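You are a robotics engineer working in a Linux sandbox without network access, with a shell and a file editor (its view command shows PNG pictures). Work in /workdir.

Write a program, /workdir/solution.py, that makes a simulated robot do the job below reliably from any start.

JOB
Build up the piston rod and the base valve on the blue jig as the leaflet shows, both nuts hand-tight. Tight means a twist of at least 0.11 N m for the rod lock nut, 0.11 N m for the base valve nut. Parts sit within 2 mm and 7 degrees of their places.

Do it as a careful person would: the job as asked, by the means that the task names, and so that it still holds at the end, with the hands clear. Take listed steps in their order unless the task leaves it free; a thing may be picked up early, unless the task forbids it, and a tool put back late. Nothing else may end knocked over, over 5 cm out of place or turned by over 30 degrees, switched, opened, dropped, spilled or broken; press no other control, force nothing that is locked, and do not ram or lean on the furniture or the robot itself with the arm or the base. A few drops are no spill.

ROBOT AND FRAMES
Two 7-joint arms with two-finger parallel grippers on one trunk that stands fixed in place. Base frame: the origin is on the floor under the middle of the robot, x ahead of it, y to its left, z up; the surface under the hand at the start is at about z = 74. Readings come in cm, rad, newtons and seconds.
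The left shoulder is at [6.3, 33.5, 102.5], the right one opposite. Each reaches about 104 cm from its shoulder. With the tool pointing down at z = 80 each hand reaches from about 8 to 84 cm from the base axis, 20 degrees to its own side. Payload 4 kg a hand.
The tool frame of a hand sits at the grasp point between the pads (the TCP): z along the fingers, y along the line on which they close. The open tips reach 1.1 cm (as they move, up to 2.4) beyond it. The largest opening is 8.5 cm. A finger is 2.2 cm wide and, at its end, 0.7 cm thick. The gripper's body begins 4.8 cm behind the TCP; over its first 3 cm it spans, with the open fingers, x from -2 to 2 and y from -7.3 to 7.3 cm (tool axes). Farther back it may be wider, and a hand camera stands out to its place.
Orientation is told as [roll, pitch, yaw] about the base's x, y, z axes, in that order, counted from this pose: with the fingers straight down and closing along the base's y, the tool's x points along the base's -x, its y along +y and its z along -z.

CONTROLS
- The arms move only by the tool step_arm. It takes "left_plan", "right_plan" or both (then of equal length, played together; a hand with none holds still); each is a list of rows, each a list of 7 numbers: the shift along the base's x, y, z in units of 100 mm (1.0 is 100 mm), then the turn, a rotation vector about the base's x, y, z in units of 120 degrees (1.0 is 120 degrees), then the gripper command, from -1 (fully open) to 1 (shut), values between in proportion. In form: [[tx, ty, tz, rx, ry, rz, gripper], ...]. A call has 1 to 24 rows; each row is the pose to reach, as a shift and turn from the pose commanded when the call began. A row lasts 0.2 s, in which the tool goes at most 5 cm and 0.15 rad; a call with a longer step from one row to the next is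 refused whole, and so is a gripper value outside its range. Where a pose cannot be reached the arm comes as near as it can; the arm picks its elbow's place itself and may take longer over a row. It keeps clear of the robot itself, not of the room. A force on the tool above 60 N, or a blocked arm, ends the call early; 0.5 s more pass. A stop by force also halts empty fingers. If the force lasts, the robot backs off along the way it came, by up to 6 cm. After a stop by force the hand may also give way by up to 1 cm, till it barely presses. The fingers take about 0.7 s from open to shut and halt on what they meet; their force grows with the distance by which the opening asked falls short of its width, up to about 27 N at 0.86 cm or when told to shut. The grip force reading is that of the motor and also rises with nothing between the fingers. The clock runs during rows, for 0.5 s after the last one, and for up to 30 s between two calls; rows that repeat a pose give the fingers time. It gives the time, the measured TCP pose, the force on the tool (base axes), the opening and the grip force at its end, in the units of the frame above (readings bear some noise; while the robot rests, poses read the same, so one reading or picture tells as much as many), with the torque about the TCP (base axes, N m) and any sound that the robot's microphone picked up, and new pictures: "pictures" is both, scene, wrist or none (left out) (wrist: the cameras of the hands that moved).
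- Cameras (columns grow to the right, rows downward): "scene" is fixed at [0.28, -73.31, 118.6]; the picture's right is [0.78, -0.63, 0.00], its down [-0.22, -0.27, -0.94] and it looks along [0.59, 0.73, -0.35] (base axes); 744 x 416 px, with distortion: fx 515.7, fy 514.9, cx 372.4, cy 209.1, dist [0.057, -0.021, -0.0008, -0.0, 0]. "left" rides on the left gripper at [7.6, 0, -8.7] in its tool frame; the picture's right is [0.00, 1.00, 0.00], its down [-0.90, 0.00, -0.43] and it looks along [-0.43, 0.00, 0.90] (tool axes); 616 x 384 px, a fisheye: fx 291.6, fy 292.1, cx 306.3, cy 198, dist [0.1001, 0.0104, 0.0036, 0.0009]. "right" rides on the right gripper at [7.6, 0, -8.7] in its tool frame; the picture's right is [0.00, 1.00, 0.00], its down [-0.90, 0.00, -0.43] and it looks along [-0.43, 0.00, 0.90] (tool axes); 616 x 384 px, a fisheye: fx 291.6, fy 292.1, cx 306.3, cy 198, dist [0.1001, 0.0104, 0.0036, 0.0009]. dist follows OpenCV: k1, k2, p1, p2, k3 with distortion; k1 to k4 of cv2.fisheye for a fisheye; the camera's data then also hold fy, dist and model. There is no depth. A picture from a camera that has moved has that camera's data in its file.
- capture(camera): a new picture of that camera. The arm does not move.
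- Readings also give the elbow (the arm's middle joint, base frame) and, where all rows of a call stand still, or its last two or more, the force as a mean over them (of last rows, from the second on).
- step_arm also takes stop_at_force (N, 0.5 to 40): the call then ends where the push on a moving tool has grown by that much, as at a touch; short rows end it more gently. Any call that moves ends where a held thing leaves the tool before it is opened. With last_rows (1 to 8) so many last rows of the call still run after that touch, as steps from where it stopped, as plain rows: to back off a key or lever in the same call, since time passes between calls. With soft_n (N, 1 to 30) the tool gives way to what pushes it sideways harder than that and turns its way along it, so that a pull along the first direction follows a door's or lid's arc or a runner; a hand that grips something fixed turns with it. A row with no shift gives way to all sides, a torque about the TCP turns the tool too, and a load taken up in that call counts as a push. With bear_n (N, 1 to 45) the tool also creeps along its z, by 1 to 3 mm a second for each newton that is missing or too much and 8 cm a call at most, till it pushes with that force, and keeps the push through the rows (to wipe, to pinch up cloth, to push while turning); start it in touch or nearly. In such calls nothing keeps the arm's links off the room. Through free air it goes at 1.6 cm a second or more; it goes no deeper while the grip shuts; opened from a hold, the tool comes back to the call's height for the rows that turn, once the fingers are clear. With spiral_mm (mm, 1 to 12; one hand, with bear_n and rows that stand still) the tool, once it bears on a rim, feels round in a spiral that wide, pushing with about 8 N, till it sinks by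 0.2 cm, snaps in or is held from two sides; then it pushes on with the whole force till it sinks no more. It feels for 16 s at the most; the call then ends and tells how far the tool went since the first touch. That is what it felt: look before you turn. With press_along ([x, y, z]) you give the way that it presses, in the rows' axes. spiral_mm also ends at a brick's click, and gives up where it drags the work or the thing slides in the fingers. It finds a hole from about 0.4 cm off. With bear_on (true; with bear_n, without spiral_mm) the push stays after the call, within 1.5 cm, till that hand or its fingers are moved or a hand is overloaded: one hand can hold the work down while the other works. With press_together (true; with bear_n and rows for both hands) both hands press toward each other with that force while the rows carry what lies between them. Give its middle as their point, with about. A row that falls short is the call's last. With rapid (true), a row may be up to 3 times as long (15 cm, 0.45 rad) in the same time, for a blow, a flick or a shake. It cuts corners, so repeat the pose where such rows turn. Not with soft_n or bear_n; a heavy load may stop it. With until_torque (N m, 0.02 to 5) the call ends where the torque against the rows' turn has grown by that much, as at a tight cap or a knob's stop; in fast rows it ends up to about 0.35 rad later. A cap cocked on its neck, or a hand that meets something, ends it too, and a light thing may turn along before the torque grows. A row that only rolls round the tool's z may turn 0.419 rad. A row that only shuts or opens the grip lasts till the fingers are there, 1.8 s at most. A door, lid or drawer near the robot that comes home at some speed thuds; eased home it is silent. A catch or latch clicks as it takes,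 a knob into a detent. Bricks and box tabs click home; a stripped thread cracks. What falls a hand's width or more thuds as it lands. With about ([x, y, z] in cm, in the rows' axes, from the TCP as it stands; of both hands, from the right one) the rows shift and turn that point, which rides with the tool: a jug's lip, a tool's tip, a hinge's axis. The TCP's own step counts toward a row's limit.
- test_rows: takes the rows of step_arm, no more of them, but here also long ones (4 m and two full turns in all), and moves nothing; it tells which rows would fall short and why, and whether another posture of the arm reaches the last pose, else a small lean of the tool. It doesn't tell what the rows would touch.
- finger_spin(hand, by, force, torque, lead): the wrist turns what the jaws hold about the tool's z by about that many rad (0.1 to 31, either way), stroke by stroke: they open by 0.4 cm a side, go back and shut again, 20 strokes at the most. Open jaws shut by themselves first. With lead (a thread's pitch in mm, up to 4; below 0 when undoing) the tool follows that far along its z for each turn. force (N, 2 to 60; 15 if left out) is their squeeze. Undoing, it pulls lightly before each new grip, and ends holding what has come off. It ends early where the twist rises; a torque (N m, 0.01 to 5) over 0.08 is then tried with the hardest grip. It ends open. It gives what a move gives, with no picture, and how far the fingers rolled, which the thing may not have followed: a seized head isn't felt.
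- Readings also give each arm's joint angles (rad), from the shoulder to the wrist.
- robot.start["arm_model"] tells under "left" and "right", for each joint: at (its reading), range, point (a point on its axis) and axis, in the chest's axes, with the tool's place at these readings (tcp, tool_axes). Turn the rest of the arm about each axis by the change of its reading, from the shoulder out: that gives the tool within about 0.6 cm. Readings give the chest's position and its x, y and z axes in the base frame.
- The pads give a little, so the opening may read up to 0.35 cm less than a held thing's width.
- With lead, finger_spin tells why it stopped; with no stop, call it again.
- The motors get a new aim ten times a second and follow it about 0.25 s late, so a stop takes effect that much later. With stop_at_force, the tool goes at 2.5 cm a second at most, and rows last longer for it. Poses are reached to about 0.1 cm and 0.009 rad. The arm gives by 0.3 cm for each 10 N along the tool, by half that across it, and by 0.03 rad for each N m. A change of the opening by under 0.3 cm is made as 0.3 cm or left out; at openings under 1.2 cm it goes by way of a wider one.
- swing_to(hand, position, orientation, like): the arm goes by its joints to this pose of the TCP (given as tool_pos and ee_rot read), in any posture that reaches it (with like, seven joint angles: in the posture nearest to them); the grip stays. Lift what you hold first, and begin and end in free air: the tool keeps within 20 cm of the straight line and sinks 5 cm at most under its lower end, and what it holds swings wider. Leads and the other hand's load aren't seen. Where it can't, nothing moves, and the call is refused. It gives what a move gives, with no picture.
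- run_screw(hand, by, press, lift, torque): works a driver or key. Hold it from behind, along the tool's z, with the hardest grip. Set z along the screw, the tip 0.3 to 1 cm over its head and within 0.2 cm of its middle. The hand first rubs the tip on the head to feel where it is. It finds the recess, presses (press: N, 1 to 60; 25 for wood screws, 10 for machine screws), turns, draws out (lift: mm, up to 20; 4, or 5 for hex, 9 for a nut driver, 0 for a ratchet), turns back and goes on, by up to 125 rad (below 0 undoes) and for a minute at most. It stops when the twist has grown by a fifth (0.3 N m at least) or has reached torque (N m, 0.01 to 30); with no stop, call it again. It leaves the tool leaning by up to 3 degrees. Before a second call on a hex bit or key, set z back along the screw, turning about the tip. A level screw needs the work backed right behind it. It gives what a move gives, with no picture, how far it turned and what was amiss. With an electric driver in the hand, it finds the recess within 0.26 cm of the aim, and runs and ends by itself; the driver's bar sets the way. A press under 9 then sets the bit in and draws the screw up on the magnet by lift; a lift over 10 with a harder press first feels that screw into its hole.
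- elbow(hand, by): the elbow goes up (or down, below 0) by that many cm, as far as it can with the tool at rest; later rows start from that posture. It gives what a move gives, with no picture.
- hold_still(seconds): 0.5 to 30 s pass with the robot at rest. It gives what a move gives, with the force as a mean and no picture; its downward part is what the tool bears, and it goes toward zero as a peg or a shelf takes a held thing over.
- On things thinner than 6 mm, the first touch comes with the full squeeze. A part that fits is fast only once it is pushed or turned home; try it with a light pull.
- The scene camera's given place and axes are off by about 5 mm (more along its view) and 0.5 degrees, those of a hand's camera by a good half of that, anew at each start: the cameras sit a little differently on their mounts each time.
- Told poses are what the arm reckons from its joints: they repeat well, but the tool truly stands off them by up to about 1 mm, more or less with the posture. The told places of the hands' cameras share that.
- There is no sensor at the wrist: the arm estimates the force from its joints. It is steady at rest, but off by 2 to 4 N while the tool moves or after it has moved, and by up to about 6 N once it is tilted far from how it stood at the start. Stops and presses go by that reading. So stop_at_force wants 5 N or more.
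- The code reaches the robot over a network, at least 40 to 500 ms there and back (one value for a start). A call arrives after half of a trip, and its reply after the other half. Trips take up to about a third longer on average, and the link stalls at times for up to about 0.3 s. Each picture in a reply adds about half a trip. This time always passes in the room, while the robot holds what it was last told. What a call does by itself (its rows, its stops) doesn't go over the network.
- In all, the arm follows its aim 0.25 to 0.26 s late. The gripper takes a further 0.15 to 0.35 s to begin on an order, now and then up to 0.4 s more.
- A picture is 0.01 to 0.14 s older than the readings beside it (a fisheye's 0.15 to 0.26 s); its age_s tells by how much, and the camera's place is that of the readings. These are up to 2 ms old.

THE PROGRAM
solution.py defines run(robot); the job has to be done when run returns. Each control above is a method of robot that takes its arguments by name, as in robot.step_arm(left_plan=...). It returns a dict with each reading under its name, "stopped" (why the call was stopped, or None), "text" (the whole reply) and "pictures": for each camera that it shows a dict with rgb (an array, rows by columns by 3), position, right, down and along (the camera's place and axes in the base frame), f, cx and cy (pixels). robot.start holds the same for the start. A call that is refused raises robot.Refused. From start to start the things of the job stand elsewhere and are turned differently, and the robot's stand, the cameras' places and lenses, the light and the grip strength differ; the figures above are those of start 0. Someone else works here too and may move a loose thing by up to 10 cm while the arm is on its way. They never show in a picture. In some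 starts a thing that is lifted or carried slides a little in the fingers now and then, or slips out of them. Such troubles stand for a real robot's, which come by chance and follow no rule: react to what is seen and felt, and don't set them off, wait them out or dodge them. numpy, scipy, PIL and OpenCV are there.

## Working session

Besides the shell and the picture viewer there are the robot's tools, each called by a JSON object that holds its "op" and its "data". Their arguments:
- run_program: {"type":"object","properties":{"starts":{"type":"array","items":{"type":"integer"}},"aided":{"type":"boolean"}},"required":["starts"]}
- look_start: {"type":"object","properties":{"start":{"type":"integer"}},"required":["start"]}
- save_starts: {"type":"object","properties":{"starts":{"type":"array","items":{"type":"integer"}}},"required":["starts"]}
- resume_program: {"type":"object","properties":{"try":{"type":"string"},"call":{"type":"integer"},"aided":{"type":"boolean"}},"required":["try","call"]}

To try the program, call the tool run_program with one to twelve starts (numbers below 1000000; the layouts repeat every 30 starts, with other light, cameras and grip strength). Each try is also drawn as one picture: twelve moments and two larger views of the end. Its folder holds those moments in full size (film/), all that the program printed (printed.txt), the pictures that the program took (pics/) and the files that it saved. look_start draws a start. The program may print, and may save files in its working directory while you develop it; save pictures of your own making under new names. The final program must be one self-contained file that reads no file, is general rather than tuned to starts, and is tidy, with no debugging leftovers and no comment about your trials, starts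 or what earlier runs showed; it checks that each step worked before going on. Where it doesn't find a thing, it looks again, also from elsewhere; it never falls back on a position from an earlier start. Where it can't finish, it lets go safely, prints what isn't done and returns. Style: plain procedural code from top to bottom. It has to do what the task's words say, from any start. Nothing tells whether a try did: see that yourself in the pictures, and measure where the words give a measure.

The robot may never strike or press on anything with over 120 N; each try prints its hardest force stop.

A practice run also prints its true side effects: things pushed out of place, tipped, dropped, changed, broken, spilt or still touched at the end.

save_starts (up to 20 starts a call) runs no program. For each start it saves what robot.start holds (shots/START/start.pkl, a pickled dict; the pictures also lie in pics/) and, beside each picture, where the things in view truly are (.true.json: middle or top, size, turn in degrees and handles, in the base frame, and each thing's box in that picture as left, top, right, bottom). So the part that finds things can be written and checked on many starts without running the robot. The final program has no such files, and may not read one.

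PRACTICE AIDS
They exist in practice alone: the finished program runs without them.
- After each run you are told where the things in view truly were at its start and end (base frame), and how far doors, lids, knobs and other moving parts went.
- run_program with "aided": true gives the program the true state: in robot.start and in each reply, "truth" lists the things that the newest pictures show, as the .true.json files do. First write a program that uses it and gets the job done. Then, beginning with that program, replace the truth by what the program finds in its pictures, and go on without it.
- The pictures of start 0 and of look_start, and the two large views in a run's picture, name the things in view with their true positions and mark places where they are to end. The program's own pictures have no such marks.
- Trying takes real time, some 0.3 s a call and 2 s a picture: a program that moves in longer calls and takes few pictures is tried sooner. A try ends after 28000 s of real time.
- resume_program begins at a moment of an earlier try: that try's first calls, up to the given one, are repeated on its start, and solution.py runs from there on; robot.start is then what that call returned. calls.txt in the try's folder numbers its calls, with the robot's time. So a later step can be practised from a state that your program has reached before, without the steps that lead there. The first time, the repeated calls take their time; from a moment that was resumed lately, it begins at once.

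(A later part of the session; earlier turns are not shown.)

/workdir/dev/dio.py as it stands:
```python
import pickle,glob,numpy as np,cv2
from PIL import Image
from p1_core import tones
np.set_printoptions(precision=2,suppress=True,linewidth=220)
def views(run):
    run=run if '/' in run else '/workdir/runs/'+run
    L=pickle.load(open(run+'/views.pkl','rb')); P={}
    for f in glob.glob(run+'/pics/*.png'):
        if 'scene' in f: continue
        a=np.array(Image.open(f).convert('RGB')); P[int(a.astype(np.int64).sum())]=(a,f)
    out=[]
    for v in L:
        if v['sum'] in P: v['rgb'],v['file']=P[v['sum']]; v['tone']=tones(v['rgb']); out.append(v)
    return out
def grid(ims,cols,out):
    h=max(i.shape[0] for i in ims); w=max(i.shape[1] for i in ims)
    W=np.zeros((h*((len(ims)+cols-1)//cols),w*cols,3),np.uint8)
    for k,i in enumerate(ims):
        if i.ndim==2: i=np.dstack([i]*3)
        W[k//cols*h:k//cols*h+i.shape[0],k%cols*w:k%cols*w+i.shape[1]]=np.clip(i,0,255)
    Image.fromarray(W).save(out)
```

```bash
cd /workdir; cat dev/p3_plan.py; cat dev/p2_see.py
```

```text
# ---------------------------------------------------------------- choosing poses

def finger_reach(width):
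    return np.sqrt(5.749 ** 2 - (width / 2 - 0.57) ** 2) - 3.3


def grip_point(width, tilt):
    """Where a part's axis passes between the pads, level with their lowest corners, in the tool's frame."""
    ahead = 1.1 * max(1 - tilt / 38, 0) * heading(tilt)
    return np.array([ahead[0] - 1.1, 0.0, finger_reach(width) + ahead[1]])


def pose_for(xy, z, azimuth, tilt, width):
    """The pose that puts the grip point at this place."""
    return np.array([*(np.array([*xy, z]) - tool_axes(azimuth, tilt) @ grip_point(width, tilt)), azimuth, tilt])


def hand_spheres(width):
    """Spheres (x, y, z, radius in the tool's frame) that cover the fingers, gripper, camera and wrist."""
    tip, half = finger_reach(width), width / 2
    chains = [((0, 0, -9.5, 4.2), (0, 0, -31, 5.2), 8), ((-3.6, 0, -8.8, 2.2), (-3.6, 0, -10.2, 2.2), 2),
              ((4, 0, -12, 1.3), (8.3, 0, -10, 2.1), 4), ((6.8, -3.2, -15.3, 2.2), (6.8, 3.2, -15.3, 2.2), 4)]
    for side in (-1, 1):
        knuckle, joint = (0, side * (half + 1.1), tip - 4, 1.4), (0, side * 5.6, -6.3, 1.8)
        chains += [((x, side * (half + 0.35), tip - 0.3, 0.45), knuckle, 7) for x in (-0.8, 0, 0.8)]
        chains += [(knuckle, joint, 6), (joint, (0, 0, -7, 2.5), 4)]
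    return np.vstack([np.linspace(*chain) for chain in chains])


def block(xy, top, radius=0.0, half=(0.0, 0.0), angle=0.0):
    """A thing that stands on the bench, as an upright box with rounded corners."""
    return [*xy, *half, *heading(angle), radius, top]


def clearance(hand, poses, width, blocks):
    """The least gap between the hand or forearm, at any of these poses, and the blocks."""
    local, blocks, spheres = hand_spheres(width), np.array(blocks), []
    for pose in poses:
        axes = tool_axes(*pose[3:])
        spheres.append(np.c_[pose[:3] + local[:, :3] @ axes.T, local[:, 3]])
        spheres.append(np.linspace([*(pose[:3] - 31 * axes[:, 2]), 5.5], [*arm_posture(hand, pose)[2], 5.5], 7))
    spheres = np.vstack(spheres)[:, None]
    dx, dy = spheres[..., 0] - blocks[:, 0], spheres[..., 1] - blocks[:, 1]
    along = np.abs(dx * blocks[:, 4] + dy * blocks[:, 5]) - blocks[:, 2]
    across = np.abs(dy * blocks[:, 4] - dx * blocks[:, 5]) - blocks[:, 3]
    aside = np.maximum(np.hypot(np.maximum(along, 0), np.maximum(across, 0)) - blocks[:, 6], 0)
    return (np.hypot(aside, np.maximum(spheres[..., 2] - blocks[:, 7], 0)) - spheres[..., 3]).min()


def strain(hand, pose):
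    """How awkward a pose is for the arm; infinite where it is out of reach."""
    joints, span, _ = arm_posture(hand, pose)
    if not 28 < span < 72.6 or abs(joints[5]) > 1.92 or abs(joints[6]) > 2.8 or abs(joints[0]) > 2:
        return np.inf
    return 0.3 * joints[6] ** 2 + 0.3 * joints[5] ** 2 + 0.02 * (max(span - 62, 0) ** 2 + max(38 - span, 0) ** 2)


def post_place(post):
    return on_plate(now.jig, POSTS[post][0], 0)


def blocks_for(hand, but=None):
    """All that this hand has to keep clear of, without the thing or the post that it is going to."""
    foot, low, high = now.leaflet
    blocks = [block((foot + k + 10, (low + high) / 2), TABLE + 2.2 * k + 2.5, 0, (10.5, (high - low) / 2 + 0.7))
              for k in range(12)]
    blocks += [block(now.jig[0], TABLE + 1.4, 0, np.divide(JIG_SIZE, 2), now.jig[1]),
               block(now.board[0], TABLE + 1.1, 0, np.divide(BOARD_SIZE, 2), now.board[1]),
               block(post_place("rod"), CLAMP_TOP, 0, (2.6, 2.6), now.jig[1]),
               block(rest_pose(hand)[:2] * [1, -1], 150, 9)]
    stacked = [("rod", POSTS["rod"][1], 0.6), ("nest", POSTS["nest"][1], 1.6)]
    stacked += [(post, TABLE + seat + PARTS[name].height, PARTS[name].size / 2) for name, post, seat in now.done]
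    blocks += [block(post_place(post), top, radius) for post, top, radius in stacked
               if but not in list(POSTS) or POSTS[post][0] != POSTS[but][0]]
    others = [thing for thing in now.things if thing is not but]
    return blocks + [block(thing.xy, thing.foot + PARTS[thing.name].height, PARTS[thing.name].size / 2) for thing in others]


def way_cost(hand, way, widths, blocks):
    """What speaks against a way whose stretches are gone with these openings; infinite where it is barred."""
    cost = max(strain(hand, pose) for pose in way[1:])
    if not np.isfinite(cost + strain(hand, way[0])):
        return np.inf
    gap = min(clearance(hand, np.linspace(start, end, 4), width, blocks) for start, end, width in zip(way, way[1:], widths))
    return cost + 2 * max(2.2 - gap, 0) ** 2 if gap > 0.1 else np.inf


def above(xy, pose):
    """The pose that has the camera straight over this place, as high and turned as in the given pose."""
    return camera_over(*xy, pose[2] + (tool_axes(*pose[3:]) @ CAMERA_PLACE)[2], *pose[3:])


def way_to_bench(hand, thing, azimuth, tilt, plumb_view=False):
    """Entry, viewing pose, hover and grip for a thing that lies on the bench or the disc board."""
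    part = PARTS[thing.name]
    grip = pose_for(thing.xy, max(thing.foot + part.lift, TABLE + 0.06), azimuth, tilt, part.width)
    hover = pose_for(thing.xy, TABLE + 5.5, azimuth, tilt, part.width)
    viewing = above(thing.xy, hover) if plumb_view else hover
    return [entry_over(hand, viewing), viewing, hover, grip]


def way_to_post(hand, step, xy, azimuth, tilt):
    """Entry, a pose short of the post, a pose over it, and the pose where the part is let go."""
    part, top, seat = PARTS[step[0]], POSTS[step[1]][1], TABLE + step[2]
    over = pose_for(xy, top + max(part.lift, 0) + 0.8, azimuth, tilt, part.width)
    lowest = seat + part.lift if step[1] == "nest" else max(seat + max(part.lift, 0) + 0.25, top - 12)
    short = shifted(over, *-6 * heading(azimuth), 0.5)
    return [entry_over(hand, short), short, over, pose_for(xy, lowest, azimuth, tilt, part.width)]


def post_cost(hand, step, azimuth, tilt, blocks):
    way = way_to_post(hand, step, post_place(step[1]), azimuth, tilt)
    if step[0].endswith("nut"):
        stroke = [np.r_[way[-1][:3], azimuth + turn, 0] for turn in range(-120, 61, 15)]
        spin = arm_posture(hand, way[-1])[0][6] + SIDE[hand] * np.radians([-60, 120])
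        if np.abs(spin).max() > 2.75 or clearance(hand, stroke, 3, blocks) < 0.5:
            return np.inf
    return way_cost(hand, way, [PARTS[step[0]].width + 1.2] * 3, blocks)


def tilts_for(step):
    """Nuts are turned with the hand as upright as the reach allows; a long way down the rod needs a leaning hand."""
    name, post, seat = step
    if not name.endswith("nut"):
        return (38, 33, 44, 50) if post == "rod" and TABLE + seat < SHOULDER else (38, 30, 46, 22)
    for tilt, hand, azimuth in product((0, 1.5, 3), SIDE, range(-60, 61, 10)):
        if np.isfinite(post_cost(hand, step, azimuth, tilt, blocks_for(hand, post))):
            return [tilt]
    return [4.5]


def choose(things, tilts, step=None):
    """The best thing, hand, tilt and azimuths with which to take one of the things and to do the step, or None."""
    best, plan, azimuths = np.inf, None, np.arange(0, 360, 10)
    for tilt, hand in product(tilts, SIDE):
        blocks = blocks_for(hand, step and step[1])
        puts = np.array([post_cost(hand, step, wrap(now.jig[1] + 90 + a), tilt, blocks) if step else 0 for a in azimuths])
        for thing, azimuth in product(things, azimuths):
            hexagon = step is not None and thing.corner is not None
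            if hexagon and tilt < 5 and azimuth % 60:
                continue
            fitting = np.where((azimuths - azimuth) % 60 == 0, puts, np.inf) if hexagon and tilt > 5 else puts
            cost = fitting.min() + 0.15 * abs(tilt - tilts[0]) + 0.3 * (hand != now.hand)
            azimuth, width = wrap(azimuth + (thing.corner or 0)), PARTS[thing.name].width
            if cost < best and (hand, round(azimuth), tilt) not in thing.barred:
                way = way_to_bench(hand, thing, azimuth, tilt, step is not None)
                cost += way_cost(hand, way, (width + 3, width + 3, width + 0.9), blocks_for(hand, thing))
                if cost < best:
                    best, plan = cost, SimpleNamespace(thing=thing, hand=hand, tilt=tilt, take=azimuth, way=way,
                                                       put=wrap(now.jig[1] + 90 + azimuths[fitting.argmin()]))
    return plan

# ---------------------------------------------------------------- finding things

def sample(view, points):
    """The tones at these points, and where the picture shows them free of the fingers."""
    pixels = project(view, points).astype(np.float32)
    column, row = pixels[..., 0], pixels[..., 1]
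    aside = np.abs(column - view["cx"])
    clear = (row > 3) & (aside < 300) & ((row < 215) | ((row < 330) & (aside < 11 * view["opening"] - 10)))
    return cv2.remap(view["tone"], column, row, cv2.INTER_LINEAR), clear


def level_grid(centre, half, step, z):
    xs, ys = (c + np.arange(-round(h / step), round(h / step) + 1) * step for c, h in zip(centre, half))
    return np.stack(np.meshgrid(xs, ys, [z], indexing="ij"), -1)[:, :, 0]


def fused(views, grid):
    """Tones on the grid as the median of the three steepest views, and where any view shows it."""
    layers, slants = [], []
    for view in views:
        tone, clear = sample(view, grid)
        ray = grid - view["place"]
        layers.append(tone)
        slants.append(np.where(clear, np.hypot(ray[..., 0], ray[..., 1]) / -ray[..., 2], 9))
    order = np.argsort(slants, axis=0)[:3]
    layers = np.take_along_axis(np.array(layers), order[..., None], 0)
    slants = np.take_along_axis(np.array(slants), order, 0)
    return np.median(np.where(slants[..., None] < 1.1, layers, layers[0]), axis=0), slants[0] < 1.1


def large_patches(mask):
    labels, _ = ndimage.label(mask)
    return (labels > 0) & (np.bincount(labels.ravel())[labels] * CELL ** 2 > 25)


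def bare_bench(tone, seen):
    colour = np.hypot(tone[..., 0], tone[..., 1])
    green = ((colour < 0.1) & seen).astype(np.float32)
    light = cv2.GaussianBlur(tone[..., 2] * green, (0, 0), 14) / (cv2.GaussianBlur(green, (0, 0), 14) + 1e-3)
    odd = np.hypot(colour, 0.3 * (tone[..., 2] - light))
    return large_patches((cv2.GaussianBlur(odd, (0, 0), 1) < 0.15) & seen)


def bare_board(tone, seen):
    return large_patches((np.hypot(tone[..., 0] - 0.35, tone[..., 1] - 0.09) < 0.15) & (tone[..., 2] > 0.15) & seen)


def on_plate(plate, along, across):
    middle, angle = plate
    return middle + along * heading(angle) + across * heading(angle + 90)


def beyond(points, plate, size):
    """How far the points lie outside the edge of a plate, given as its middle and heading."""
    offset = points[..., :2] - plate[0]
    return np.maximum(np.abs(offset @ heading(plate[1])) - size[0] / 2, np.abs(offset @ heading(plate[1] + 90)) - size[1] / 2)


def find_plate(mask, grid, size):
    """Middle and heading of the rectangle of this size that the mask fills best, or None."""
    around, coarse = level_grid((0, 0), (12.6, 12.6), 2 * CELL, 0), mask[::2, ::2].astype(np.float32)
    best, plate = 0.55, None
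    for angle in range(0, 180, 2):
        edge = beyond(around, ((0, 0), angle), size)
        inner, outer = (edge < 0) & (edge > -1.5), (edge > 0) & (edge < 1.5)
        fill = cv2.filter2D(coarse, -1, inner / inner.sum() - outer / outer.sum())
        if fill.max() > best:
            best, plate = fill.max(), (grid[::2, ::2, :2].reshape(-1, 2)[fill.argmax()], angle)
    return plate


def find_jig(tone, grid):
    """The blue plate, heading from the nest toward the rod's clamp, or None."""
    blue = (tone[..., 1] > 0.5) & (tone[..., 0] < 0.2)
    jig = find_plate(blue, grid, JIG_SIZE)
    if jig is None:
        return None
    ends = [beyond(grid, (on_plate(jig, along, 0), jig[1]), (4.5, 4.5)) < 0 for along in (4.5, -4.5)]
    return jig[0], jig[1] + (0 if tone[..., 2][ends[0]].mean() > tone[..., 2][ends[1]].mean() else 180)


def find_leaflet(bench, grid):
    """The x of the leaflet's foot and the y of its two ends, or None."""
    rows, columns = np.flatnonzero(bench.sum(axis=1) > 60), np.flatnonzero(bench.sum(axis=0) > 60)
    inner = np.s_[rows[0] + 15:rows[-1] - 15, columns[0] + 15:columns[-1] - 15]
    labels, count = ndimage.label(ndimage.binary_opening(~bench[inner], np.ones((3, 3)), iterations=18))
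    best = None
    for label in np.unique(labels[-20:]):
        points = grid[inner][labels == label]
        if label and (best is None or len(points) > len(best)):
            best = points
    if best is None:
        return None
    foot = best[best[:, 0] < best[:, 0].min() + 2.5]
    return best[:, 0].min(), foot[:, 1].min(), foot[:, 1].max()



def small_things(tone, seen, bench, grid):
    """Spots that have the size of a part: each one's place, and its looks (radius, rim tones, core blueness)."""
    ground = bench | (beyond(grid, now.jig, JIG_SIZE) < 0.3) | (beyond(grid, now.board, BOARD_SIZE) < 0.3)
    depth = cv2.GaussianBlur(ndimage.distance_transform_edt(~ground) * CELL, (0, 0), 1)
    peaks = (depth == ndimage.maximum_filter(depth, 19)) & (depth > 0.5) & (depth < 2.7)
    spots = []
    for i, j in np.argwhere(peaks):
        near = np.s_[max(i - 25, 0):i + 26, max(j - 25, 0):j + 26]
        places, radius = grid[near][..., :2], depth[i, j] + 0.1
        away = np.linalg.norm(places - grid[i, j, :2], axis=-1)
        if not seen[near][away < radius + 0.3].all() or ground[near][np.abs(away - radius - 0.7) < 0.15].mean() < 0.6:
            continue
        body = ~ground[near] & (away < radius + 0.4)
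        xy, radius = places[body].mean(axis=0), np.sqrt(body.sum() / np.pi) * CELL
        away = np.linalg.norm(places - xy, axis=-1)
        rim = np.median(tone[near][(away > 0.45 * radius) & (away < 0.8 * radius)], axis=0)
        if all(np.linalg.norm(xy - other) > 1.4 for other, _ in spots):
            spots.append((xy, np.r_[radius, rim, tone[near][away < 0.4, 1].mean()]))
    return spots


def rings(view, centres, radii):
    """Tones on level circles round each centre, as centre x radius x direction x tone."""
    angles = np.arange(0, 360, 7.5)
    offsets = np.r_[heading(angles), [0 * angles]].T * np.asarray(radii)[:, None, None]
    pixels = project(view, np.reshape(centres, (-1, 1, 3)) + offsets.reshape(-1, 3)).astype(np.float32)
    tone = cv2.remap(view["tone"], pixels[..., 0], pixels[..., 1], cv2.INTER_LINEAR)
    return tone.reshape(-1, len(radii), len(angles), 3)


def round_centre(view, guess, inner, outer, reach):
    """The point near the guess, at its height, round which edges between these radii run most evenly."""
    centre, radii = np.array(guess, float), np.arange(inner - 0.06, outer + 0.12, 0.06)
    for half, step in ((reach, 0.12), (0.12, 0.04), (0.04, 0.01)):
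        centres = level_grid(centre[:2], (half, half), step, centre[2]).reshape(-1, 3)
        tone = rings(view, centres, radii) * [1, 1, 0.6]
        edges = tone[:, 2:] - tone[:, :-2]
        edges /= np.sqrt(1 + (edges ** 2).sum(axis=-1, keepdims=True) / 0.3 ** 2)
        centre = centres[(edges.mean(axis=2) ** 2).sum(axis=(1, 2)).argmax()]
    return centre


def screw_pixel(view, guess):
    """Where the picture shows the jig's screw that is near this point, or None."""
    centre = np.array(guess)
    for _ in range(5):
        grid = level_grid(centre[:2], (0.92, 0.92), 0.04, centre[2])
        tone, clear = sample(view, grid)
        away, blue = np.linalg.norm(grid - centre, axis=-1), tone[..., 1] - tone[..., 0]
        plate, head = np.percentile(blue[away < 0.8], 75), np.percentile(blue[away < 0.6], 10)
        weight = np.clip(2 * (plate - blue) / (plate - head + 1e-3) - 0.5, 0, 1) * (away < 0.68)
        if not clear.all() or plate - head < 0.35 or not weight.any():
            return None
        centre = np.tensordot(weight, grid) / weight.sum()
    alone = np.percentile(blue[np.abs(away - 0.7) < 0.05], 5) > 0.6 * plate + 0.4 * head
    return project(view, centre) if alone and 0.35 < weight.sum() * 0.04 ** 2 < 1.0 else None


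def screws_of(jig):
    return np.array([[*on_plate(jig, along, across), SCREW_TOP] for along in (-8.8, 8.8) for across in (-3.3, 3.3)])


def fit_mount(views):
    """The camera's mount and the jig's place that best explain where the views show its screws, or None."""
    def misses(values):
        screws = screws_of((values[6:8], values[8]))
        pixels = [project(mounted(view, values[:6]), screws[k]) - pixel for view, k, pixel in sightings]
        return np.r_[np.ravel(pixels), values[:3], values[3:6] * 50]

    values = np.r_[np.zeros(6), now.jig[0], now.jig[1]]
    for _ in range(3):
        sightings = [(view, k, screw_pixel(mounted(view, values[:6]), screw))
                     for view in views for k, screw in enumerate(screws_of((values[6:8], values[8])))]
        sightings = [sighting for sighting in sightings if sighting[2] is not None]
        if len(sightings) < 4:
            return None
        fit = optimize.least_squares(misses, values, x_scale="jac", loss="soft_l1", f_scale=0.5)
        values = fit.x
    good = len(sightings) >= 10 and np.median(np.abs(fit.fun)) < 0.5
    return (values[:6], (values[6:8], values[8])) if good else None


def corner_heading(view, centre, radius):
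    """Where a corner of the hexagon round this centre points."""
    tone = rings(view, centre, [radius - 0.06, radius, radius + 0.06, radius + 0.4])[0] * [1, 1, 0.4]
    inside = np.linalg.norm(tone[:3] - np.median(tone[3], axis=0), axis=-1).mean(axis=0)
    return np.degrees(np.angle(inside @ np.exp(6j * np.radians(np.arange(0, 360, 7.5))))) / 6


def part_centre(view, name, xy, foot, reach):
    part = PARTS[name]
    radii = POSTS["bolt"][2] if name == "valve bolt" else (0.35, part.size / 2 + 0.15)
    return round_centre(view, [*xy, foot + part.height], *radii, reach)[:2]


def face_share(view, name, xy, foot):
    """How much of the way round this place the picture shows the top of this part."""
    part = PARTS[name]
    tone = rings(view, [*xy, foot + (0.7 if name == "valve bolt" else part.height)], [part.ring])[0, 0]
    return (np.linalg.norm((tone - part.face) * [1, 1, 0.4], axis=-1) < 0.25).mean()
```

```bash
cd /workdir; cat dev/lib.py; ls runs/019_start90 | head; wc -l runs/019_start*/trace.txt; grep -n "cone spring" runs/019_start90/trace.txt | grep -v stock | head -5; awk '/>fit \(\(cone/{f=1} f' runs/019_start90/trace.txt | cut -c1-260 | head -70
```

```text
import glob as _g
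for _f in sorted(_g.glob('/workdir/dev/p[0-9]_*.py')): exec(compile(open(_f).read(),_f,'exec'))
from dio import views,grid as mgrid
import pickle,glob,sys,json
calls.txt
film
film.png
pics
printed.txt
solution.py
trace.txt
views.pkl
   467 runs/019_start101/trace.txt
  1169 runs/019_start90/trace.txt
   591 runs/019_start91/trace.txt
  1591 runs/019_start99/trace.txt
  3818 total
401: 719 1669.9 >fit ((cone spring,bolt,5.70))
402: 719 1669.9  >take (cone spring,(38,30,46,22),(cone spring,bolt,5.70))
403: 719 1669.9   choose ((<name=cone spring xy=[41.91  8.33] foot=74.00 corner=None barred=()>),(38,30,46,22),(cone spring,bolt,5.70)) -> <thing=<name=cone spring xy=[41.91  8.33] foot=74.00 corner=None barred=()> hand=right tilt=38 take=30.00 way=([ 41.37   8.01 106.    30.    38.  ],[41.37  8.01 82.1  30.   38.  ],[41.37  8.01 82.1  30.   38.  ],[41.37  8.01 76.7  30.   38.  ]) put=29.79>
404: 719 1669.9   sight (right,(cone spring,bolt,5.70),29.79,38) -> [59.92 -2.5 ]
405: 722 1679.0   part_centre (view,cone spring,[41.91  8.33],74.00,0.84) -> [41.94  8.36]
 719 1669.9 >fit ((cone spring,bolt,5.70))
 719 1669.9  >take (cone spring,(38,30,46,22),(cone spring,bolt,5.70))
 719 1669.9   choose ((<name=cone spring xy=[41.91  8.33] foot=74.00 corner=None barred=()>),(38,30,46,22),(cone spring,bolt,5.70)) -> <thing=<name=cone spring xy=[41.91  8.33] foot=74.00 corner=None barred=()> hand=right tilt=38 take=30.00 way=([ 41.37   8.01
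 719 1669.9   sight (right,(cone spring,bolt,5.70),29.79,38) -> [59.92 -2.5 ]
 722 1679.0   part_centre (view,cone spring,[41.91  8.33],74.00,0.84) -> [41.94  8.36]
 722 1679.0   face_share (view,cone spring,[41.94  8.36],74.00) -> 1.00
 722 1679.0   strangers_near (view,<name=cone spring xy=[41.94  8.36] foot=74.00 corner=None barred=()>) -> False
 722 1679.0   >grasp (<thing=<name=cone spring xy=[41.94  8.36] foot=74.00 corner=None barred=()> hand=right tilt=38 take=30.00 way=([ 41.37   8.01 106.    30.    38.  ],[41.37  8.01 82.1  30.   38.  ],[41.37  8.01 82.1  30.   38.  ],[41.37  8.01 76.7  30.   3
 736 1703.0   grasp  -> False
 737 1704.9   choose ((<name=cone spring xy=[41.94  8.36] foot=74.00 corner=None barred=()>),(38,30,46,22),(cone spring,bolt,5.70)) -> <thing=<name=cone spring xy=[41.94  8.36] foot=74.00 corner=None barred=()> hand=right tilt=38 take=30.00 way=([ 41.4    8.04
 737 1704.9   sight (right,(cone spring,bolt,5.70),29.79,38) -> [59.92 -2.5 ]
 740 1710.6   part_centre (view,cone spring,[41.94  8.36],74.00,0.84) -> [42.74  8.57]
 740 1710.6   face_share (view,cone spring,[42.74  8.57],74.00) -> 0.19
 741 1713.3   >survey ()
 769 1777.6   survey  -> 
 769 1777.6   take_stock ((view,view,view,view,view,view,view,view)) -> True
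 769 1777.6   stock cone spring[43.33  9.09] base valve nut[ 65.84 -36.97] board ([ 68.   -22.95],94) leaflet (77.75,-35.25,6.90)
 769 1777.6   choose ((<name=cone spring xy=[43.33  9.09] foot=74.00 corner=None barred=()>),(38,30,46,22),(cone spring,bolt,5.70)) -> <thing=<name=cone spring xy=[43.33  9.09] foot=74.00 corner=None barred=()> hand=right tilt=38 take=60.00 way=([ 43.02   8.54
 769 1777.6   sight (right,(cone spring,bolt,5.70),29.79,38) -> [59.92 -2.5 ]
 772 1790.0   part_centre (view,cone spring,[43.33  9.09],74.00,0.84) -> [43.34  9.15]
 772 1790.0   face_share (view,cone spring,[43.34  9.15],74.00) -> 1.00
 772 1790.0   strangers_near (view,<name=cone spring xy=[43.34  9.15] foot=74.00 corner=None barred=()>) -> False
 772 1790.0   >grasp (<thing=<name=cone spring xy=[43.34  9.15] foot=74.00 corner=None barred=()> hand=right tilt=38 take=60.00 way=([ 43.02   8.54 106.    60.    38.  ],[43.02  8.54 82.1  60.   38.  ],[43.02  8.54 82.1  60.   38.  ],[43.02  8.54 76.7  60.   3
 783 1809.9   grasp  -> False
 784 1811.8   choose ((<name=cone spring xy=[43.34  9.15] foot=74.00 corner=None barred=()>),(38,30,46,22),(cone spring,bolt,5.70)) -> <thing=<name=cone spring xy=[43.34  9.15] foot=74.00 corner=None barred=()> hand=right tilt=38 take=60.00 way=([ 43.03   8.6 
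 784 1811.8   sight (right,(cone spring,bolt,5.70),29.79,38) -> [59.92 -2.5 ]
 787 1817.3   part_centre (view,cone spring,[43.34  9.15],74.00,0.84) -> [44.22 10.15]
 787 1817.3   face_share (view,cone spring,[44.22 10.15],74.00) -> 0.19
 788 1819.9   >survey ()
 816 1884.1   survey  -> 
 816 1884.1   take_stock ((view,view,view,view,view,view,view,view)) -> True
 816 1884.1   stock cone spring[44.5  10.91] base valve nut[ 65.87 -36.92] board ([ 68.   -22.95],94) leaflet (77.75,-35.25,6.90)
 816 1884.1   choose ((<name=cone spring xy=[44.5  10.91] foot=74.00 corner=None barred=()>),(38,30,46,22),(cone spring,bolt,5.70)) -> <thing=<name=cone spring xy=[44.5  10.91] foot=74.00 corner=None barred=()> hand=right tilt=38 take=50.00 way=([ 44.09  10.43
 816 1884.1   sight (right,(cone spring,bolt,5.70),29.79,38) -> [59.92 -2.5 ]
 819 1893.9   part_centre (view,cone spring,[44.5  10.91],74.00,0.84) -> [44.51 10.92]
 819 1893.9   face_share (view,cone spring,[44.51 10.92],74.00) -> 1.00
 819 1893.9   strangers_near (view,<name=cone spring xy=[44.51 10.92] foot=74.00 corner=None barred=()>) -> False
 819 1893.9   >grasp (<thing=<name=cone spring xy=[44.51 10.92] foot=74.00 corner=None barred=()> hand=right tilt=38 take=50.00 way=([ 44.09  10.43 106.    50.    38.  ],[44.09 10.43 82.1  50.   38.  ],[44.09 10.43 82.1  50.   38.  ],[44.09 10.43 76.7  50.   3
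 826 1906.6    move! right want [44.1  10.44 78.7  50.   38.  ] at [43.96 10.36 78.28 50.29 37.59] F [-1.3, -0.6, 0.0] w 0.84 stopped in row 4 (right hand): the held thing left the tool; the commanded pose is now the measured one
 827 1909.9   grasp  -> False
 828 1911.1   choose ((<name=cone spring xy=[44.51 10.92] foot=74.00 corner=None barred=()>),(38,30,46,22),(cone spring,bolt,5.70)) -> <thing=<name=cone spring xy=[44.51 10.92] foot=74.00 corner=None barred=()> hand=right tilt=38 take=50.00 way=([ 44.1   10.44
 828 1911.1   sight (right,(cone spring,bolt,5.70),29.79,38) -> [59.92 -2.5 ]
 831 1917.4   part_centre (view,cone spring,[44.51 10.92],74.00,0.84) -> [44.27 10.86]
 831 1917.4   face_share (view,cone spring,[44.27 10.86],74.00) -> 1.00
 831 1917.4   strangers_near (view,<name=cone spring xy=[44.27 10.86] foot=74.00 corner=None barred=()>) -> False
 831 1917.4   >grasp (<thing=<name=cone spring xy=[44.27 10.86] foot=74.00 corner=None barred=()> hand=right tilt=38 take=50.00 way=([ 44.1   10.44 106.    50.    38.  ],[44.1  10.44 82.1  50.   38.  ],[44.1  10.44 82.1  50.   38.  ],[44.1  10.44 76.7  50.   3
 839 1931.8    move! right want [43.86 10.38 78.7  50.   38.  ] at [43.83 10.38 78.33 50.32 37.59] F [-1.4, 0.0, 0.1] w 0.84 stopped in row 4 (right hand): the held thing left the tool; the commanded pose is now the measured one
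 840 1934.3   grasp  -> False
 841 1935.5   choose ((<name=cone spring xy=[44.27 10.86] foot=74.00 corner=None barred=()>),(38,30,46,22),(cone spring,bolt,5.70)) -> <thing=<name=cone spring xy=[44.27 10.86] foot=74.00 corner=None barred=()> hand=right tilt=38 take=50.00 way=([ 43.86  10.38
 841 1935.5   sight (right,(cone spring,bolt,5.70),29.79,38) -> [59.92 -2.5 ]
 844 1941.0   part_centre (view,cone spring,[44.27 10.86],74.00,0.84) -> [44.22 10.83]
 844 1941.0   face_share (view,cone spring,[44.22 10.83],74.00) -> 1.00
 844 1941.0   strangers_near (view,<name=cone spring xy=[44.22 10.83] foot=74.00 corner=None barred=()>) -> False
 844 1941.0   >grasp (<thing=<name=cone spring xy=[44.22 10.83] foot=74.00 corner=None barred=()> hand=right tilt=38 take=50.00 way=([ 43.86  10.38 106.    50.    38.  ],[43.86 10.38 82.1  50.   38.  ],[43.86 10.38 82.1  50.   38.  ],[43.86 10.38 76.7  50.   3
 856 1959.6    move! right want [43.81 10.35 78.7  50.   38.  ] at [43.71 10.18 78.1  50.14 37.7 ] F [-1.6, -0.8, 0.0] w 0.0 stopped in row 4 (right hand): the held thing left the tool; the commanded pose is now the measured one
 857 1962.2   grasp  -> False
 858 1963.3   choose ((<name=cone spring xy=[44.22 10.83] foot=74.00 corner=None barred=()>),(38,30,46,22),(cone spring,bolt,5.70)) -> <thing=<name=cone spring xy=[44.22 10.83] foot=74.00 corner=None barred=()> hand=right tilt=38 take=50.00 way=([ 43.81  10.35
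 858 1963.3   sight (right,(cone spring,bolt,5.70),29.79,38) -> [59.92 -2.5 ]
 861 1968.9   part_centre (view,cone spring,[44.22 10.83],74.00,0.84) -> [44.16 10.75]
 861 1968.9   face_share (view,cone spring,[44.16 10.75],74.00) -> 1.00
 861 1968.9   strangers_near (view,<name=cone spring xy=[44.16 10.75] foot=74.00 corner=None barred=()>) -> False
 861 1968.9   >grasp (<thing=<name=cone spring xy=[44.16 10.75] foot=74.00 corner=None barred=()> hand=right tilt=38 take=50.00 way=([ 43.81  10.35 106.    50.    38.  ],[43.81 10.35 82.1  50.   38.  ],[43.81 10.35 82.1  50.   38.  ],[43.81 10.35 76.7  50.   3
 867 1980.4    move! right want [43.75 10.27 78.7  50.   38.  ] at [43.49 10.28 78.18 50.07 37.82] F [-0.7, -0.7, 0.5] w 0.84 stopped in row 4 (right hand): the held thing left the tool; the commanded pose is now the measured one
 868 1983.7   grasp  -> False
 869 1985.6   choose ((<name=cone spring xy=[44.16 10.75] foot=74.00 corner=None barred=()>),(38,30,46,22),(cone spring,bolt,5.70)) -> <thing=<name=cone spring xy=[44.16 10.75] foot=74.00 corner=None barred=()> hand=right tilt=38 take=50.00 way=([ 43.75  10.27
 869 1985.6   sight (right,(cone spring,bolt,5.70),29.79,38) -> [59.92 -2.5 ]
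 872 1991.2   part_centre (view,cone spring,[44.16 10.75],74.00,0.84) -> [44.11 10.68]
 872 1991.2   face_share (view,cone spring,[44.11 10.68],74.00) -> 1.00
 872 1991.2   strangers_near (view,<name=cone spring xy=[44.11 10.68] foot=74.00 corner=None barred=()>) -> False
 872 1991.2   >grasp (<thing=<name=cone spring xy=[44.11 10.68] foot=74.00 corner=None barred=()> hand=right tilt=38 take=50.00 way=([ 43.75  10.27 106.    50.    38.  ],[43.75 10.27 82.1  50.   38.  ],[43.75 10.27 82.1  50.   38.  ],[43.75 10.27 76.7  50.   3
```

```bash
cd /workdir; sed -n '720,740p' runs/019_start90/calls.txt | cut -c1-260; ls runs/ ; ls dev; grep -n -i -B2 -A12 "cone" runs/012_start0/solution.py | head -90
```

```text
720 1675.2 s swing_to
721 1677.9 s step_arm
722 1679.0 s step_arm
723 1681.1 s step_arm
724 1684.6 s step_arm
725 1685.9 s step_arm
726 1687.1 s step_arm
727 1688.3 s step_arm
728 1689.8 s step_arm
729 1691.0 s step_arm
730 1692.1 s step_arm
731 1693.3 s step_arm
732 1694.5 s step_arm
733 1696.0 s step_arm
734 1697.6 s step_arm
735 1699.5 s step_arm
736 1703.0 s step_arm
737 1704.9 s step_arm
738 1706.9 s swing_to
739 1709.5 s step_arm
740 1710.6 s step_arm
003_start1
004_start0
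005_start0
006_start0
007_start0
008_start0
009_start0
010_start0
011_start0
012_start0
013_start0
014_start0
015_start0
016_start31
016_start34
016_start46
016_start50
017_start31
017_start34
017_start46
017_start50
018_start60
018_start61
018_start62
018_start63
018_start65
018_start66
018_start67
018_start68
018_start69
018_start70
018_start71
018_start72
019_start101
019_start90
019_start91
019_start99
ba.py
base.py
build.sh
data_run.py
dio.py
e1.py
e10.py
e11.py
e12.py
e13.py
e14.py
e15.py
e2.py
e3.py
e4.py
e5.py
e6.py
e7.py
e8.py
e9.py
ed.py
fing.py
geo.py
hover.pkl
lay.pkl
lib.py
mont.py
mounts.pkl
old_p2.txt
p1_core.py
p2_see.py
p3_plan.py
p4_job.py
stock.pkl
surv.pkl
t1.py
t2.py
t3.py
tail.py
```

```bash
cd /workdir; cat runs/012_start0/printed.txt | cut -c1-220 | tail -50
```

```text
swing 10.0 [-0.53  0.2   0.    1.89 -0.68  1.28  2.03] [-0.527, 0.197, 0.009, 1.888, -0.684, 1.279, 2.037] [ 0.05 -0.03 -0.09 -0.01 -0.01]
grip r 802.8 [ 43.26 -33.14  76.68  69.99  37.99] F [-1.1, 3.1, 0.9] T [-0.2, -0.46, -0.19] w 3.48 24.0 []
entered r 819.8 [59.75 -3.01 83.45 60.12 38.1 ] F [-1.6, 3.4, -1.1] T [-0.14, -0.45, -0.27] w 3.48 23.1 []
down r 821.8 [59.74 -2.91 81.09 60.12 38.22] F [-2.3, 2.2, 0.8] T [-0.08, -0.39, -0.09] w 3.48 24.0 []
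[('valve body', [60.0, -2.4, 78.9], 0)]
swing 4.4 [ 0.02  0.42  0.    1.56 -0.19  0.51  0.29] [0.026, 0.419, 0.012, 1.564, -0.209, 0.513, 0.309] [-0.01 -0.05 -0.03  0.16 -0.01]
grip r 842.5 [ 70.71 -28.67  78.09  10.07  38.27] F [-0.2, 1.7, 0.8] T [-0.04, -0.2, -0.24] w 2.68 22.9 []
entered r 860.8 [59.73 -2.98 82.77 59.91 37.93] F [-0.7, 2.9, 0.7] T [-0.22, -0.28, -0.19] w 2.68 22.7 []
down r 862.0 [59.74 -2.96 82.2  59.91 37.93] F [-0.5, 1.7, 0.9] T [-0.2, -0.22, -0.22] w 2.68 22.8 []
[('valve body', [60.0, -2.4, 78.9], 0), ('large valve disc', [60.0, -2.5, 79.6], 0)]
swing 3.2 [ 0.66  0.23  0.    1.84 -0.64  0.58  1.01] [0.637, 0.232, -0.03, 1.838, -0.623, 0.581, 1.005] [ 0.02  0.01 -0.03  0.19 -0.07]
grip r 883.6 [41.87  7.81 76.83 69.68 38.5 ] F [-1.5, 1.1, 4.0] T [-0.06, -0.58, -0.32] w 1.92 20.5 []
entered r 901.8 [59.73 -3.04 83.24 59.85 37.99] F [-1.9, 2.4, 0.3] T [-0.22, -0.43, -0.16] w 1.92 19.5 []
down r 903.2 [59.71 -2.99 82.57 59.85 38.1 ] F [-1.9, 1.4, 3.3] T [-0.01, -0.37, -0.2] w 1.92 19.7 []
[('large valve disc', [60.0, -2.5, 79.6], 0), ('cone spring', [60.0, -2.4, 80.3], 0)]
swing 5.1 [-0.07  0.75  0.    0.77 -0.    1.62  0.12] [-0.072, 0.749, 0.003, 0.771, -0.007, 1.621, 0.127] [ 0.    0.03 -0.01  0.13  0.11]
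grip r 924.0 [ 65.93 -37.08  76.59   3.13   0.29] F [-0.2, -0.6, 1.1] T [0.22, -0.28, 0.1] w 1.68 27.2 []
over r 937.7 [59.99 -2.48 84.75 -0.32  0.4 ] F [-0.6, -0.1, 0.2] T [0.19, -0.17, 0.08] w 1.68 26.5 []
STOP  stopped in row 19 (right hand): the force on the tool changed by as much as was asked; the commanded pose now lies on the row's line, as far along as the tool got
short right [60.03 -2.47 83.69 -0.04  0.05] [0.04 0.04 0.56 0.24 0.07]
touch r 942.7 [60.07 -2.43 84.25  0.21  0.11] F [0.5, 0.3, 0.7] T [0.06, -0.11, 0.0] w 1.68 26.6 []
```

```bash
cd /workdir; ls runs/012_start0; ls runs/012_start0/*.py; tail -60 runs/012_start0/solution.py | cut -c1-200; cat dev/dio.py; cat dev/e13.py | head -30
```

```text
calls.txt
film
film.png
log.pkl
pics
printed.txt
solution.py
runs/012_start0/solution.py
def tipz(w): return 1.1-4.4+np.sqrt(5.749**2-(w/2-0.57)**2)
def at(p,a,t,w): return np.r_[np.array(p,float)-frame(a,t)@[-1.1 if t>10 else 0,0,tipz(w)],a,t]
def settle(h,q):
    for k in range(3):
        if np.abs(pose(h)[:3]-q[:3]).max()<.035: break
        go(h,q)
def show(h,tag=''):
    r=S.last; print(tag,h[0],r['clock'],pose(h).round(2),'F',r[h+'_ft_force'],'T',r[h+'_wrist_torque'],'w',r[h+'_gripper_width'],r[h+'_finger_force'],[l for l in r['text'].split('\n') if not l.startsw
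def pick(h,xy,z,w,a,t=38):
    q=at([*xy,z],a,t,w); cur=pose(h)
    go(h,[*cur[:2],max(cur[2],100),*cur[3:]],[*q[:2],100,a,t],q+[0,0,5,0,0],w=w+1.6,hold=1,pictures='wrist')
    go(h,q+[0,0,.5,0,0],step=1.5); go(h,q,step=.2); settle(h,q)
    go(h,q,w=max(0,w-1),hold=1); show(h,'grip')
    go(h,q+[0,0,2,0,0],step=.5,hold=2,pictures='wrist')
    go(h,[*q[:2],102,a,t])
def put(h,xy,tip,zrel,lift,w,a,t=38):
    q=at([*xy,tip+lift+.4],a,t,w)
    go(h,[*q[:2],102,a,t],q,step=3); settle(h,q)
    go(h,q,hold=1,pictures='wrist')
    go(h,q-[0,0,min(1.4,tip+.4-zrel),0,0],step=.1,stop_at_force=7); show(h,'entered')
    if S.last['stopped']:
        go(h,q,pictures='wrist'); raise SystemExit
    q=at([*xy,zrel+lift],a,t,w)
    for k in range(3):
        go(h,q,step=.4,stop_at_force=10); show(h,'down')
        if not S.last['stopped']: break
    q=pose(h)
    go(h,q,w=w+1.2,hold=2)
    go(h,q-np.r_[5*np.cos(np.radians(a)),5*np.sin(np.radians(a)),-1,0,0],step=1.5,pictures='wrist')
    print([(t['name'],t['centre'],t['tilt']) for t in S.last['truth'] if np.hypot(t['centre'][0]-xy[0],t['centre'][1]-xy[1])<2][-2:])
def park(h):
    s=1 if h=='left' else -1; cur=pose(h)
    go(h,[*cur[:2],max(cur[2],102),*cur[3:]],[36,s*42,104,-s*45,10])
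np.set_printoptions(suppress=True,linewidth=200)
def posture(h,q):
    s=1 if h=='left' else -1; R=frame(*q[3:]); w=np.array(q[:3])-31*R[:,2]-[6,33*s,102.5]
    d=np.linalg.norm(w); phi=np.arctan2(w[1],w[0]); U,F=42.1,31.4
    q4=np.arccos(np.clip((d*d-U*U-F*F)/(2*U*F),-1,1)); q2=np.arccos(w[2]/d)-np.arctan2(F*np.sin(q4),U+F*np.cos(q4))
    M=Rot.from_euler('ZY',[phi,q2+q4]).as_matrix().T@R@np.diag([-1.,-1,1])
    a,b,c=Rot.from_matrix(M).as_euler('ZYZ'); wrap=lambda x:(x+np.pi)%(2*np.pi)-np.pi
    if abs(a)>np.pi/2: a,b,c=wrap(a+np.pi),-b,wrap(c+np.pi)
    return [float(v) for v in (-s*phi,q2,0,q4,s*a,b,s*c)]
def swing(h,q):
    t=S.last['clock']; like=posture(h,q)
    r=note(S.r.swing_to(hand=h,position=[float(v) for v in q[:3]],orientation=[float(v) for v in Rot.from_matrix(frame(*q[3:])@np.diag([-1.,1,-1])).as_euler('xyz')],like=like))
    S.az[h]=q[3]; print('swing',round(r['clock']-t,1),np.round(like,2),r[h+'_joint angles'],(pose(h)-q).round(2))
def pk(h,xy,z,w,a,t=38):
    q=at([*xy,z],a,t,w); cur=pose(h)
    go(h,[*cur[:2],max(cur[2],104),*cur[3:]]); swing(h,np.r_[q[:2],104,a,t]); pick(h,xy,z,w,a,t)
def run(robot):
    init(robot,{'left':-45,'right':30}); nest=(60.04,-2.47); h='right'
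    pk(h,(43.4,-32.6),74.15,3.6,70); put(h,nest,81.65,78.4,.15,3.6,60)
    pk(h,(71.28,-28.55),75.5,2.7,10); put(h,nest,81.65,80.0,-.4,2.7,60)
    pk(h,(42.02,8.37),74.08,2.05,70); put(h,nest,81.65,79.75,.08,2.05,60)
    pk(h,(65.9,-37.09),74.15,1.7,3,0)
    q=at([*nest,81.65+.15+.5],0,0,1.7)
    go(h,[*q[:2],102,0,0],q+[0,0,3,0,0],step=3); go(h,q,step=1); settle(h,q)
    go(h,q,hold=1,pictures='both'); show(h,'over')
    go(h,q-[0,0,1.2,0,0],step=.05,stop_at_force=5,pictures='both'); show(h,'touch')
    save()
import pickle,glob,numpy as np,cv2
from PIL import Image
from p1_core import tones
np.set_printoptions(precision=2,suppress=True,linewidth=220)
def views(run):
    run=run if '/' in run else '/workdir/runs/'+run
    L=pickle.load(open(run+'/views.pkl','rb')); P={}
    for f in glob.glob(run+'/pics/*.png'):
        if 'scene' in f: continue
        a=np.array(Image.open(f).convert('RGB')); P[int(a.astype(np.int64).sum())]=(a,f)
    out=[]
    for v in L:
        if v['sum'] in P: v['rgb'],v['file']=P[v['sum']]; v['tone']=tones(v['rgb']); out.append(v)
    return out
def grid(ims,cols,out):
    h=max(i.shape[0] for i in ims); w=max(i.shape[1] for i in ims)
    W=np.zeros((h*((len(ims)+cols-1)//cols),w*cols,3),np.uint8)
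    for k,i in enumerate(ims):
        if i.ndim==2: i=np.dstack([i]*3)
        W[k//cols*h:k//cols*h+i.shape[0],k%cols*w:k%cols*w+i.shape[1]]=np.clip(i,0,255)
    Image.fromarray(W).save(out)
from lib import *
MO=pickle.load(open('mounts.pkl','rb')); A=[];B=[]
def tile(v,c,half,lab,dots=()):
    g=level_grid(c[:2],(half,half),half/65,c[2]); px=project(v,g).astype(np.float32); im=cv2.remap(v['rgb'],px[...,0],px[...,1],cv2.INTER_CUBIC); im=np.clip(im*1.4,0,255).astype(np.uint8)
    for d in [(0,0),*dots]: q=65+np.array(d)*65/half; cv2.circle(im,(int(round(q[1])),int(round(q[0]))),1,(255,0,0),-1)
    cv2.putText(im,lab,(2,12),0,.4,(255,255,255)); return im
if __name__=='__main__':
  for r in (60,61,62,63,65,66,67,68,69,70,72):
    V=[mounted(v,MO[r,v['hand']][0]) for v in views(f'018_start{r}') if v['tag']=='calib']; o=[]
    for h in SIDE:
        jig=MO[r,h][1]; rod=on_plate(jig,4.5,0); nest=on_plate(jig,-5.5,0); W=[v for v in V if v['hand']==h]
        v=min(W,key=lambda v:np.linalg.norm(v['place'][:2]-rod)); c=round_centre(v,[*rod,94.5],.2,.5,.48); A.append(tile(v,c,1,f'{r}{h[0]}'))
        v=min(W,key=lambda v:np.linalg.norm(v['place'][:2]-nest)); d=round_centre(v,[*nest,78.15],.8,1.7,.48); a=corner_heading(v,d,.96); B.append(tile(v,d,2,f'{r}{h[0]} {a:.0f}',[heading(a+60*k)*1.2 for k in range(6)]))
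        o+=[c[:2]-rod,d[:2]-nest]
    print(r,*o)
  mgrid(A+B,11,'/tmp/a.png')
```

```bash
cd /workdir; f(){ grep -v -E "choose|sight |strangers|stock|>take|is_seated" $1 | sed -E 's/way=.*//; s/\(view,/(/' | cut -c1-200; }; f runs/019_start101/trace.txt | awk '/>fit \(\(valve bolt/{f=1} f' | head -48
```

```text
 654 1275.2 >fit ((valve bolt,nest,3.55))
 662 1293.2   part_centre (valve bolt,[57.68 11.16],74.00,0.84) -> [57.84 11.16]
 662 1293.2   face_share (valve bolt,[57.84 11.16],74.00) -> 1.00
 662 1293.2   corner_heading ((57.84,11.16,74.70),0.92) -> -26.94
 666 1301.5   part_centre (valve bolt,[57.84 11.16],74.00,0.84) -> [57.84 11.15]
 666 1301.5   face_share (valve bolt,[57.84 11.15],74.00) -> 1.00
 666 1301.5   >grasp (<thing=<name=valve bolt xy=[57.84 11.15] foot=74.00 corner=-26.94 barred=()> hand=right tilt=38 take=43.06 
 680 1319.3   grasp  -> True
 680 1319.3  take  -> <thing=<name=valve bolt xy=[57.84 11.15] foot=74.00 corner=-26.94 barred=()> hand=right tilt=38 take=43.06 
 683 1325.6   part_centre (valve bolt,[64.1  -3.61],79.48,0.60) -> [63.54 -2.98]
 683 1325.6  offset_in_hand (right,valve bolt) -> [-0.56  0.63]
 683 1325.6  >set_down (right,valve bolt)
 690 1341.8  set_down  -> None
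 690 1341.8 fit  -> False
 690 1341.8 >fit ((valve bolt,nest,3.55))
 693 1349.3   part_centre (valve bolt,[51.  0.],74.00,0.84) -> [51.06 -0.01]
 693 1349.3   face_share (valve bolt,[51.06 -0.01],74.00) -> 1.00
 693 1349.3   corner_heading ((51.06,-0.01,74.70),0.92) -> 19.18
 697 1355.9   part_centre (valve bolt,[51.06 -0.01],74.00,0.84) -> [51.08 -0.02]
 697 1355.9   face_share (valve bolt,[51.08 -0.02],74.00) -> 1.00
 697 1355.9   >grasp (<thing=<name=valve bolt xy=[51.08 -0.02] foot=74.00 corner=19.18 barred=()> hand=right tilt=38 take=49.18 
 703 1367.4   grasp  -> True
 703 1367.4  take  -> <thing=<name=valve bolt xy=[51.08 -0.02] foot=74.00 corner=19.18 barred=()> hand=right tilt=38 take=49.18 
 706 1373.6   part_centre (valve bolt,[64.79 -5.46],79.42,0.60) -> [64.03 -5.98]
 706 1373.6  offset_in_hand (right,valve bolt) -> [-0.76 -0.52]
 706 1373.6  >set_down (right,valve bolt)
 713 1391.0  set_down  -> None
 713 1391.0 fit  -> False
 713 1391.0 >fit ((valve bolt,nest,3.55))
 716 1398.4   part_centre (valve bolt,[51.  0.],74.00,0.84) -> [51.07 -0.11]
 716 1398.4   face_share (valve bolt,[51.07 -0.11],74.00) -> 1.00
 716 1398.4   corner_heading ((51.07,-0.11,74.70),0.92) -> 0.88
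 720 1409.2   part_centre (valve bolt,[51.07 -0.11],74.00,0.84) -> [51.02 -0.08]
 720 1409.2   face_share (valve bolt,[51.02 -0.08],74.00) -> 1.00
 720 1409.2   >grasp (<thing=<name=valve bolt xy=[51.02 -0.08] foot=74.00 corner=0.88 barred=()> hand=right tilt=38 take=20.88 
 726 1421.4   grasp  -> True
 726 1421.4  take  -> <thing=<name=valve bolt xy=[51.02 -0.08] foot=74.00 corner=0.88 barred=()> hand=right tilt=38 take=20.88 
 729 1427.7   part_centre (valve bolt,[64.48 -4.61],79.42,0.60) -> [63.81 -4.08]
 729 1427.7  offset_in_hand (right,valve bolt) -> [-0.67  0.53]
 729 1427.7  >set_down (right,valve bolt)
 736 1443.7  set_down  -> None
 736 1443.7 fit  -> False
 736 1443.7 >fit ((valve bolt,nest,3.55))
 739 1451.3   part_centre (valve bolt,[51.  0.],74.00,0.84) -> [51.   -0.06]
 739 1451.3   face_share (valve bolt,[51.   -0.06],74.00) -> 1.00
 739 1451.3   corner_heading ((51.00,-0.06,74.70),0.92) -> 10.26
 743 1459.3   part_centre (valve bolt,[51.   -0.06],74.00,0.84) -> [50.99 -0.1 ]
 743 1459.3   face_share (valve bolt,[50.99 -0.1 ],74.00) -> 1.00
```

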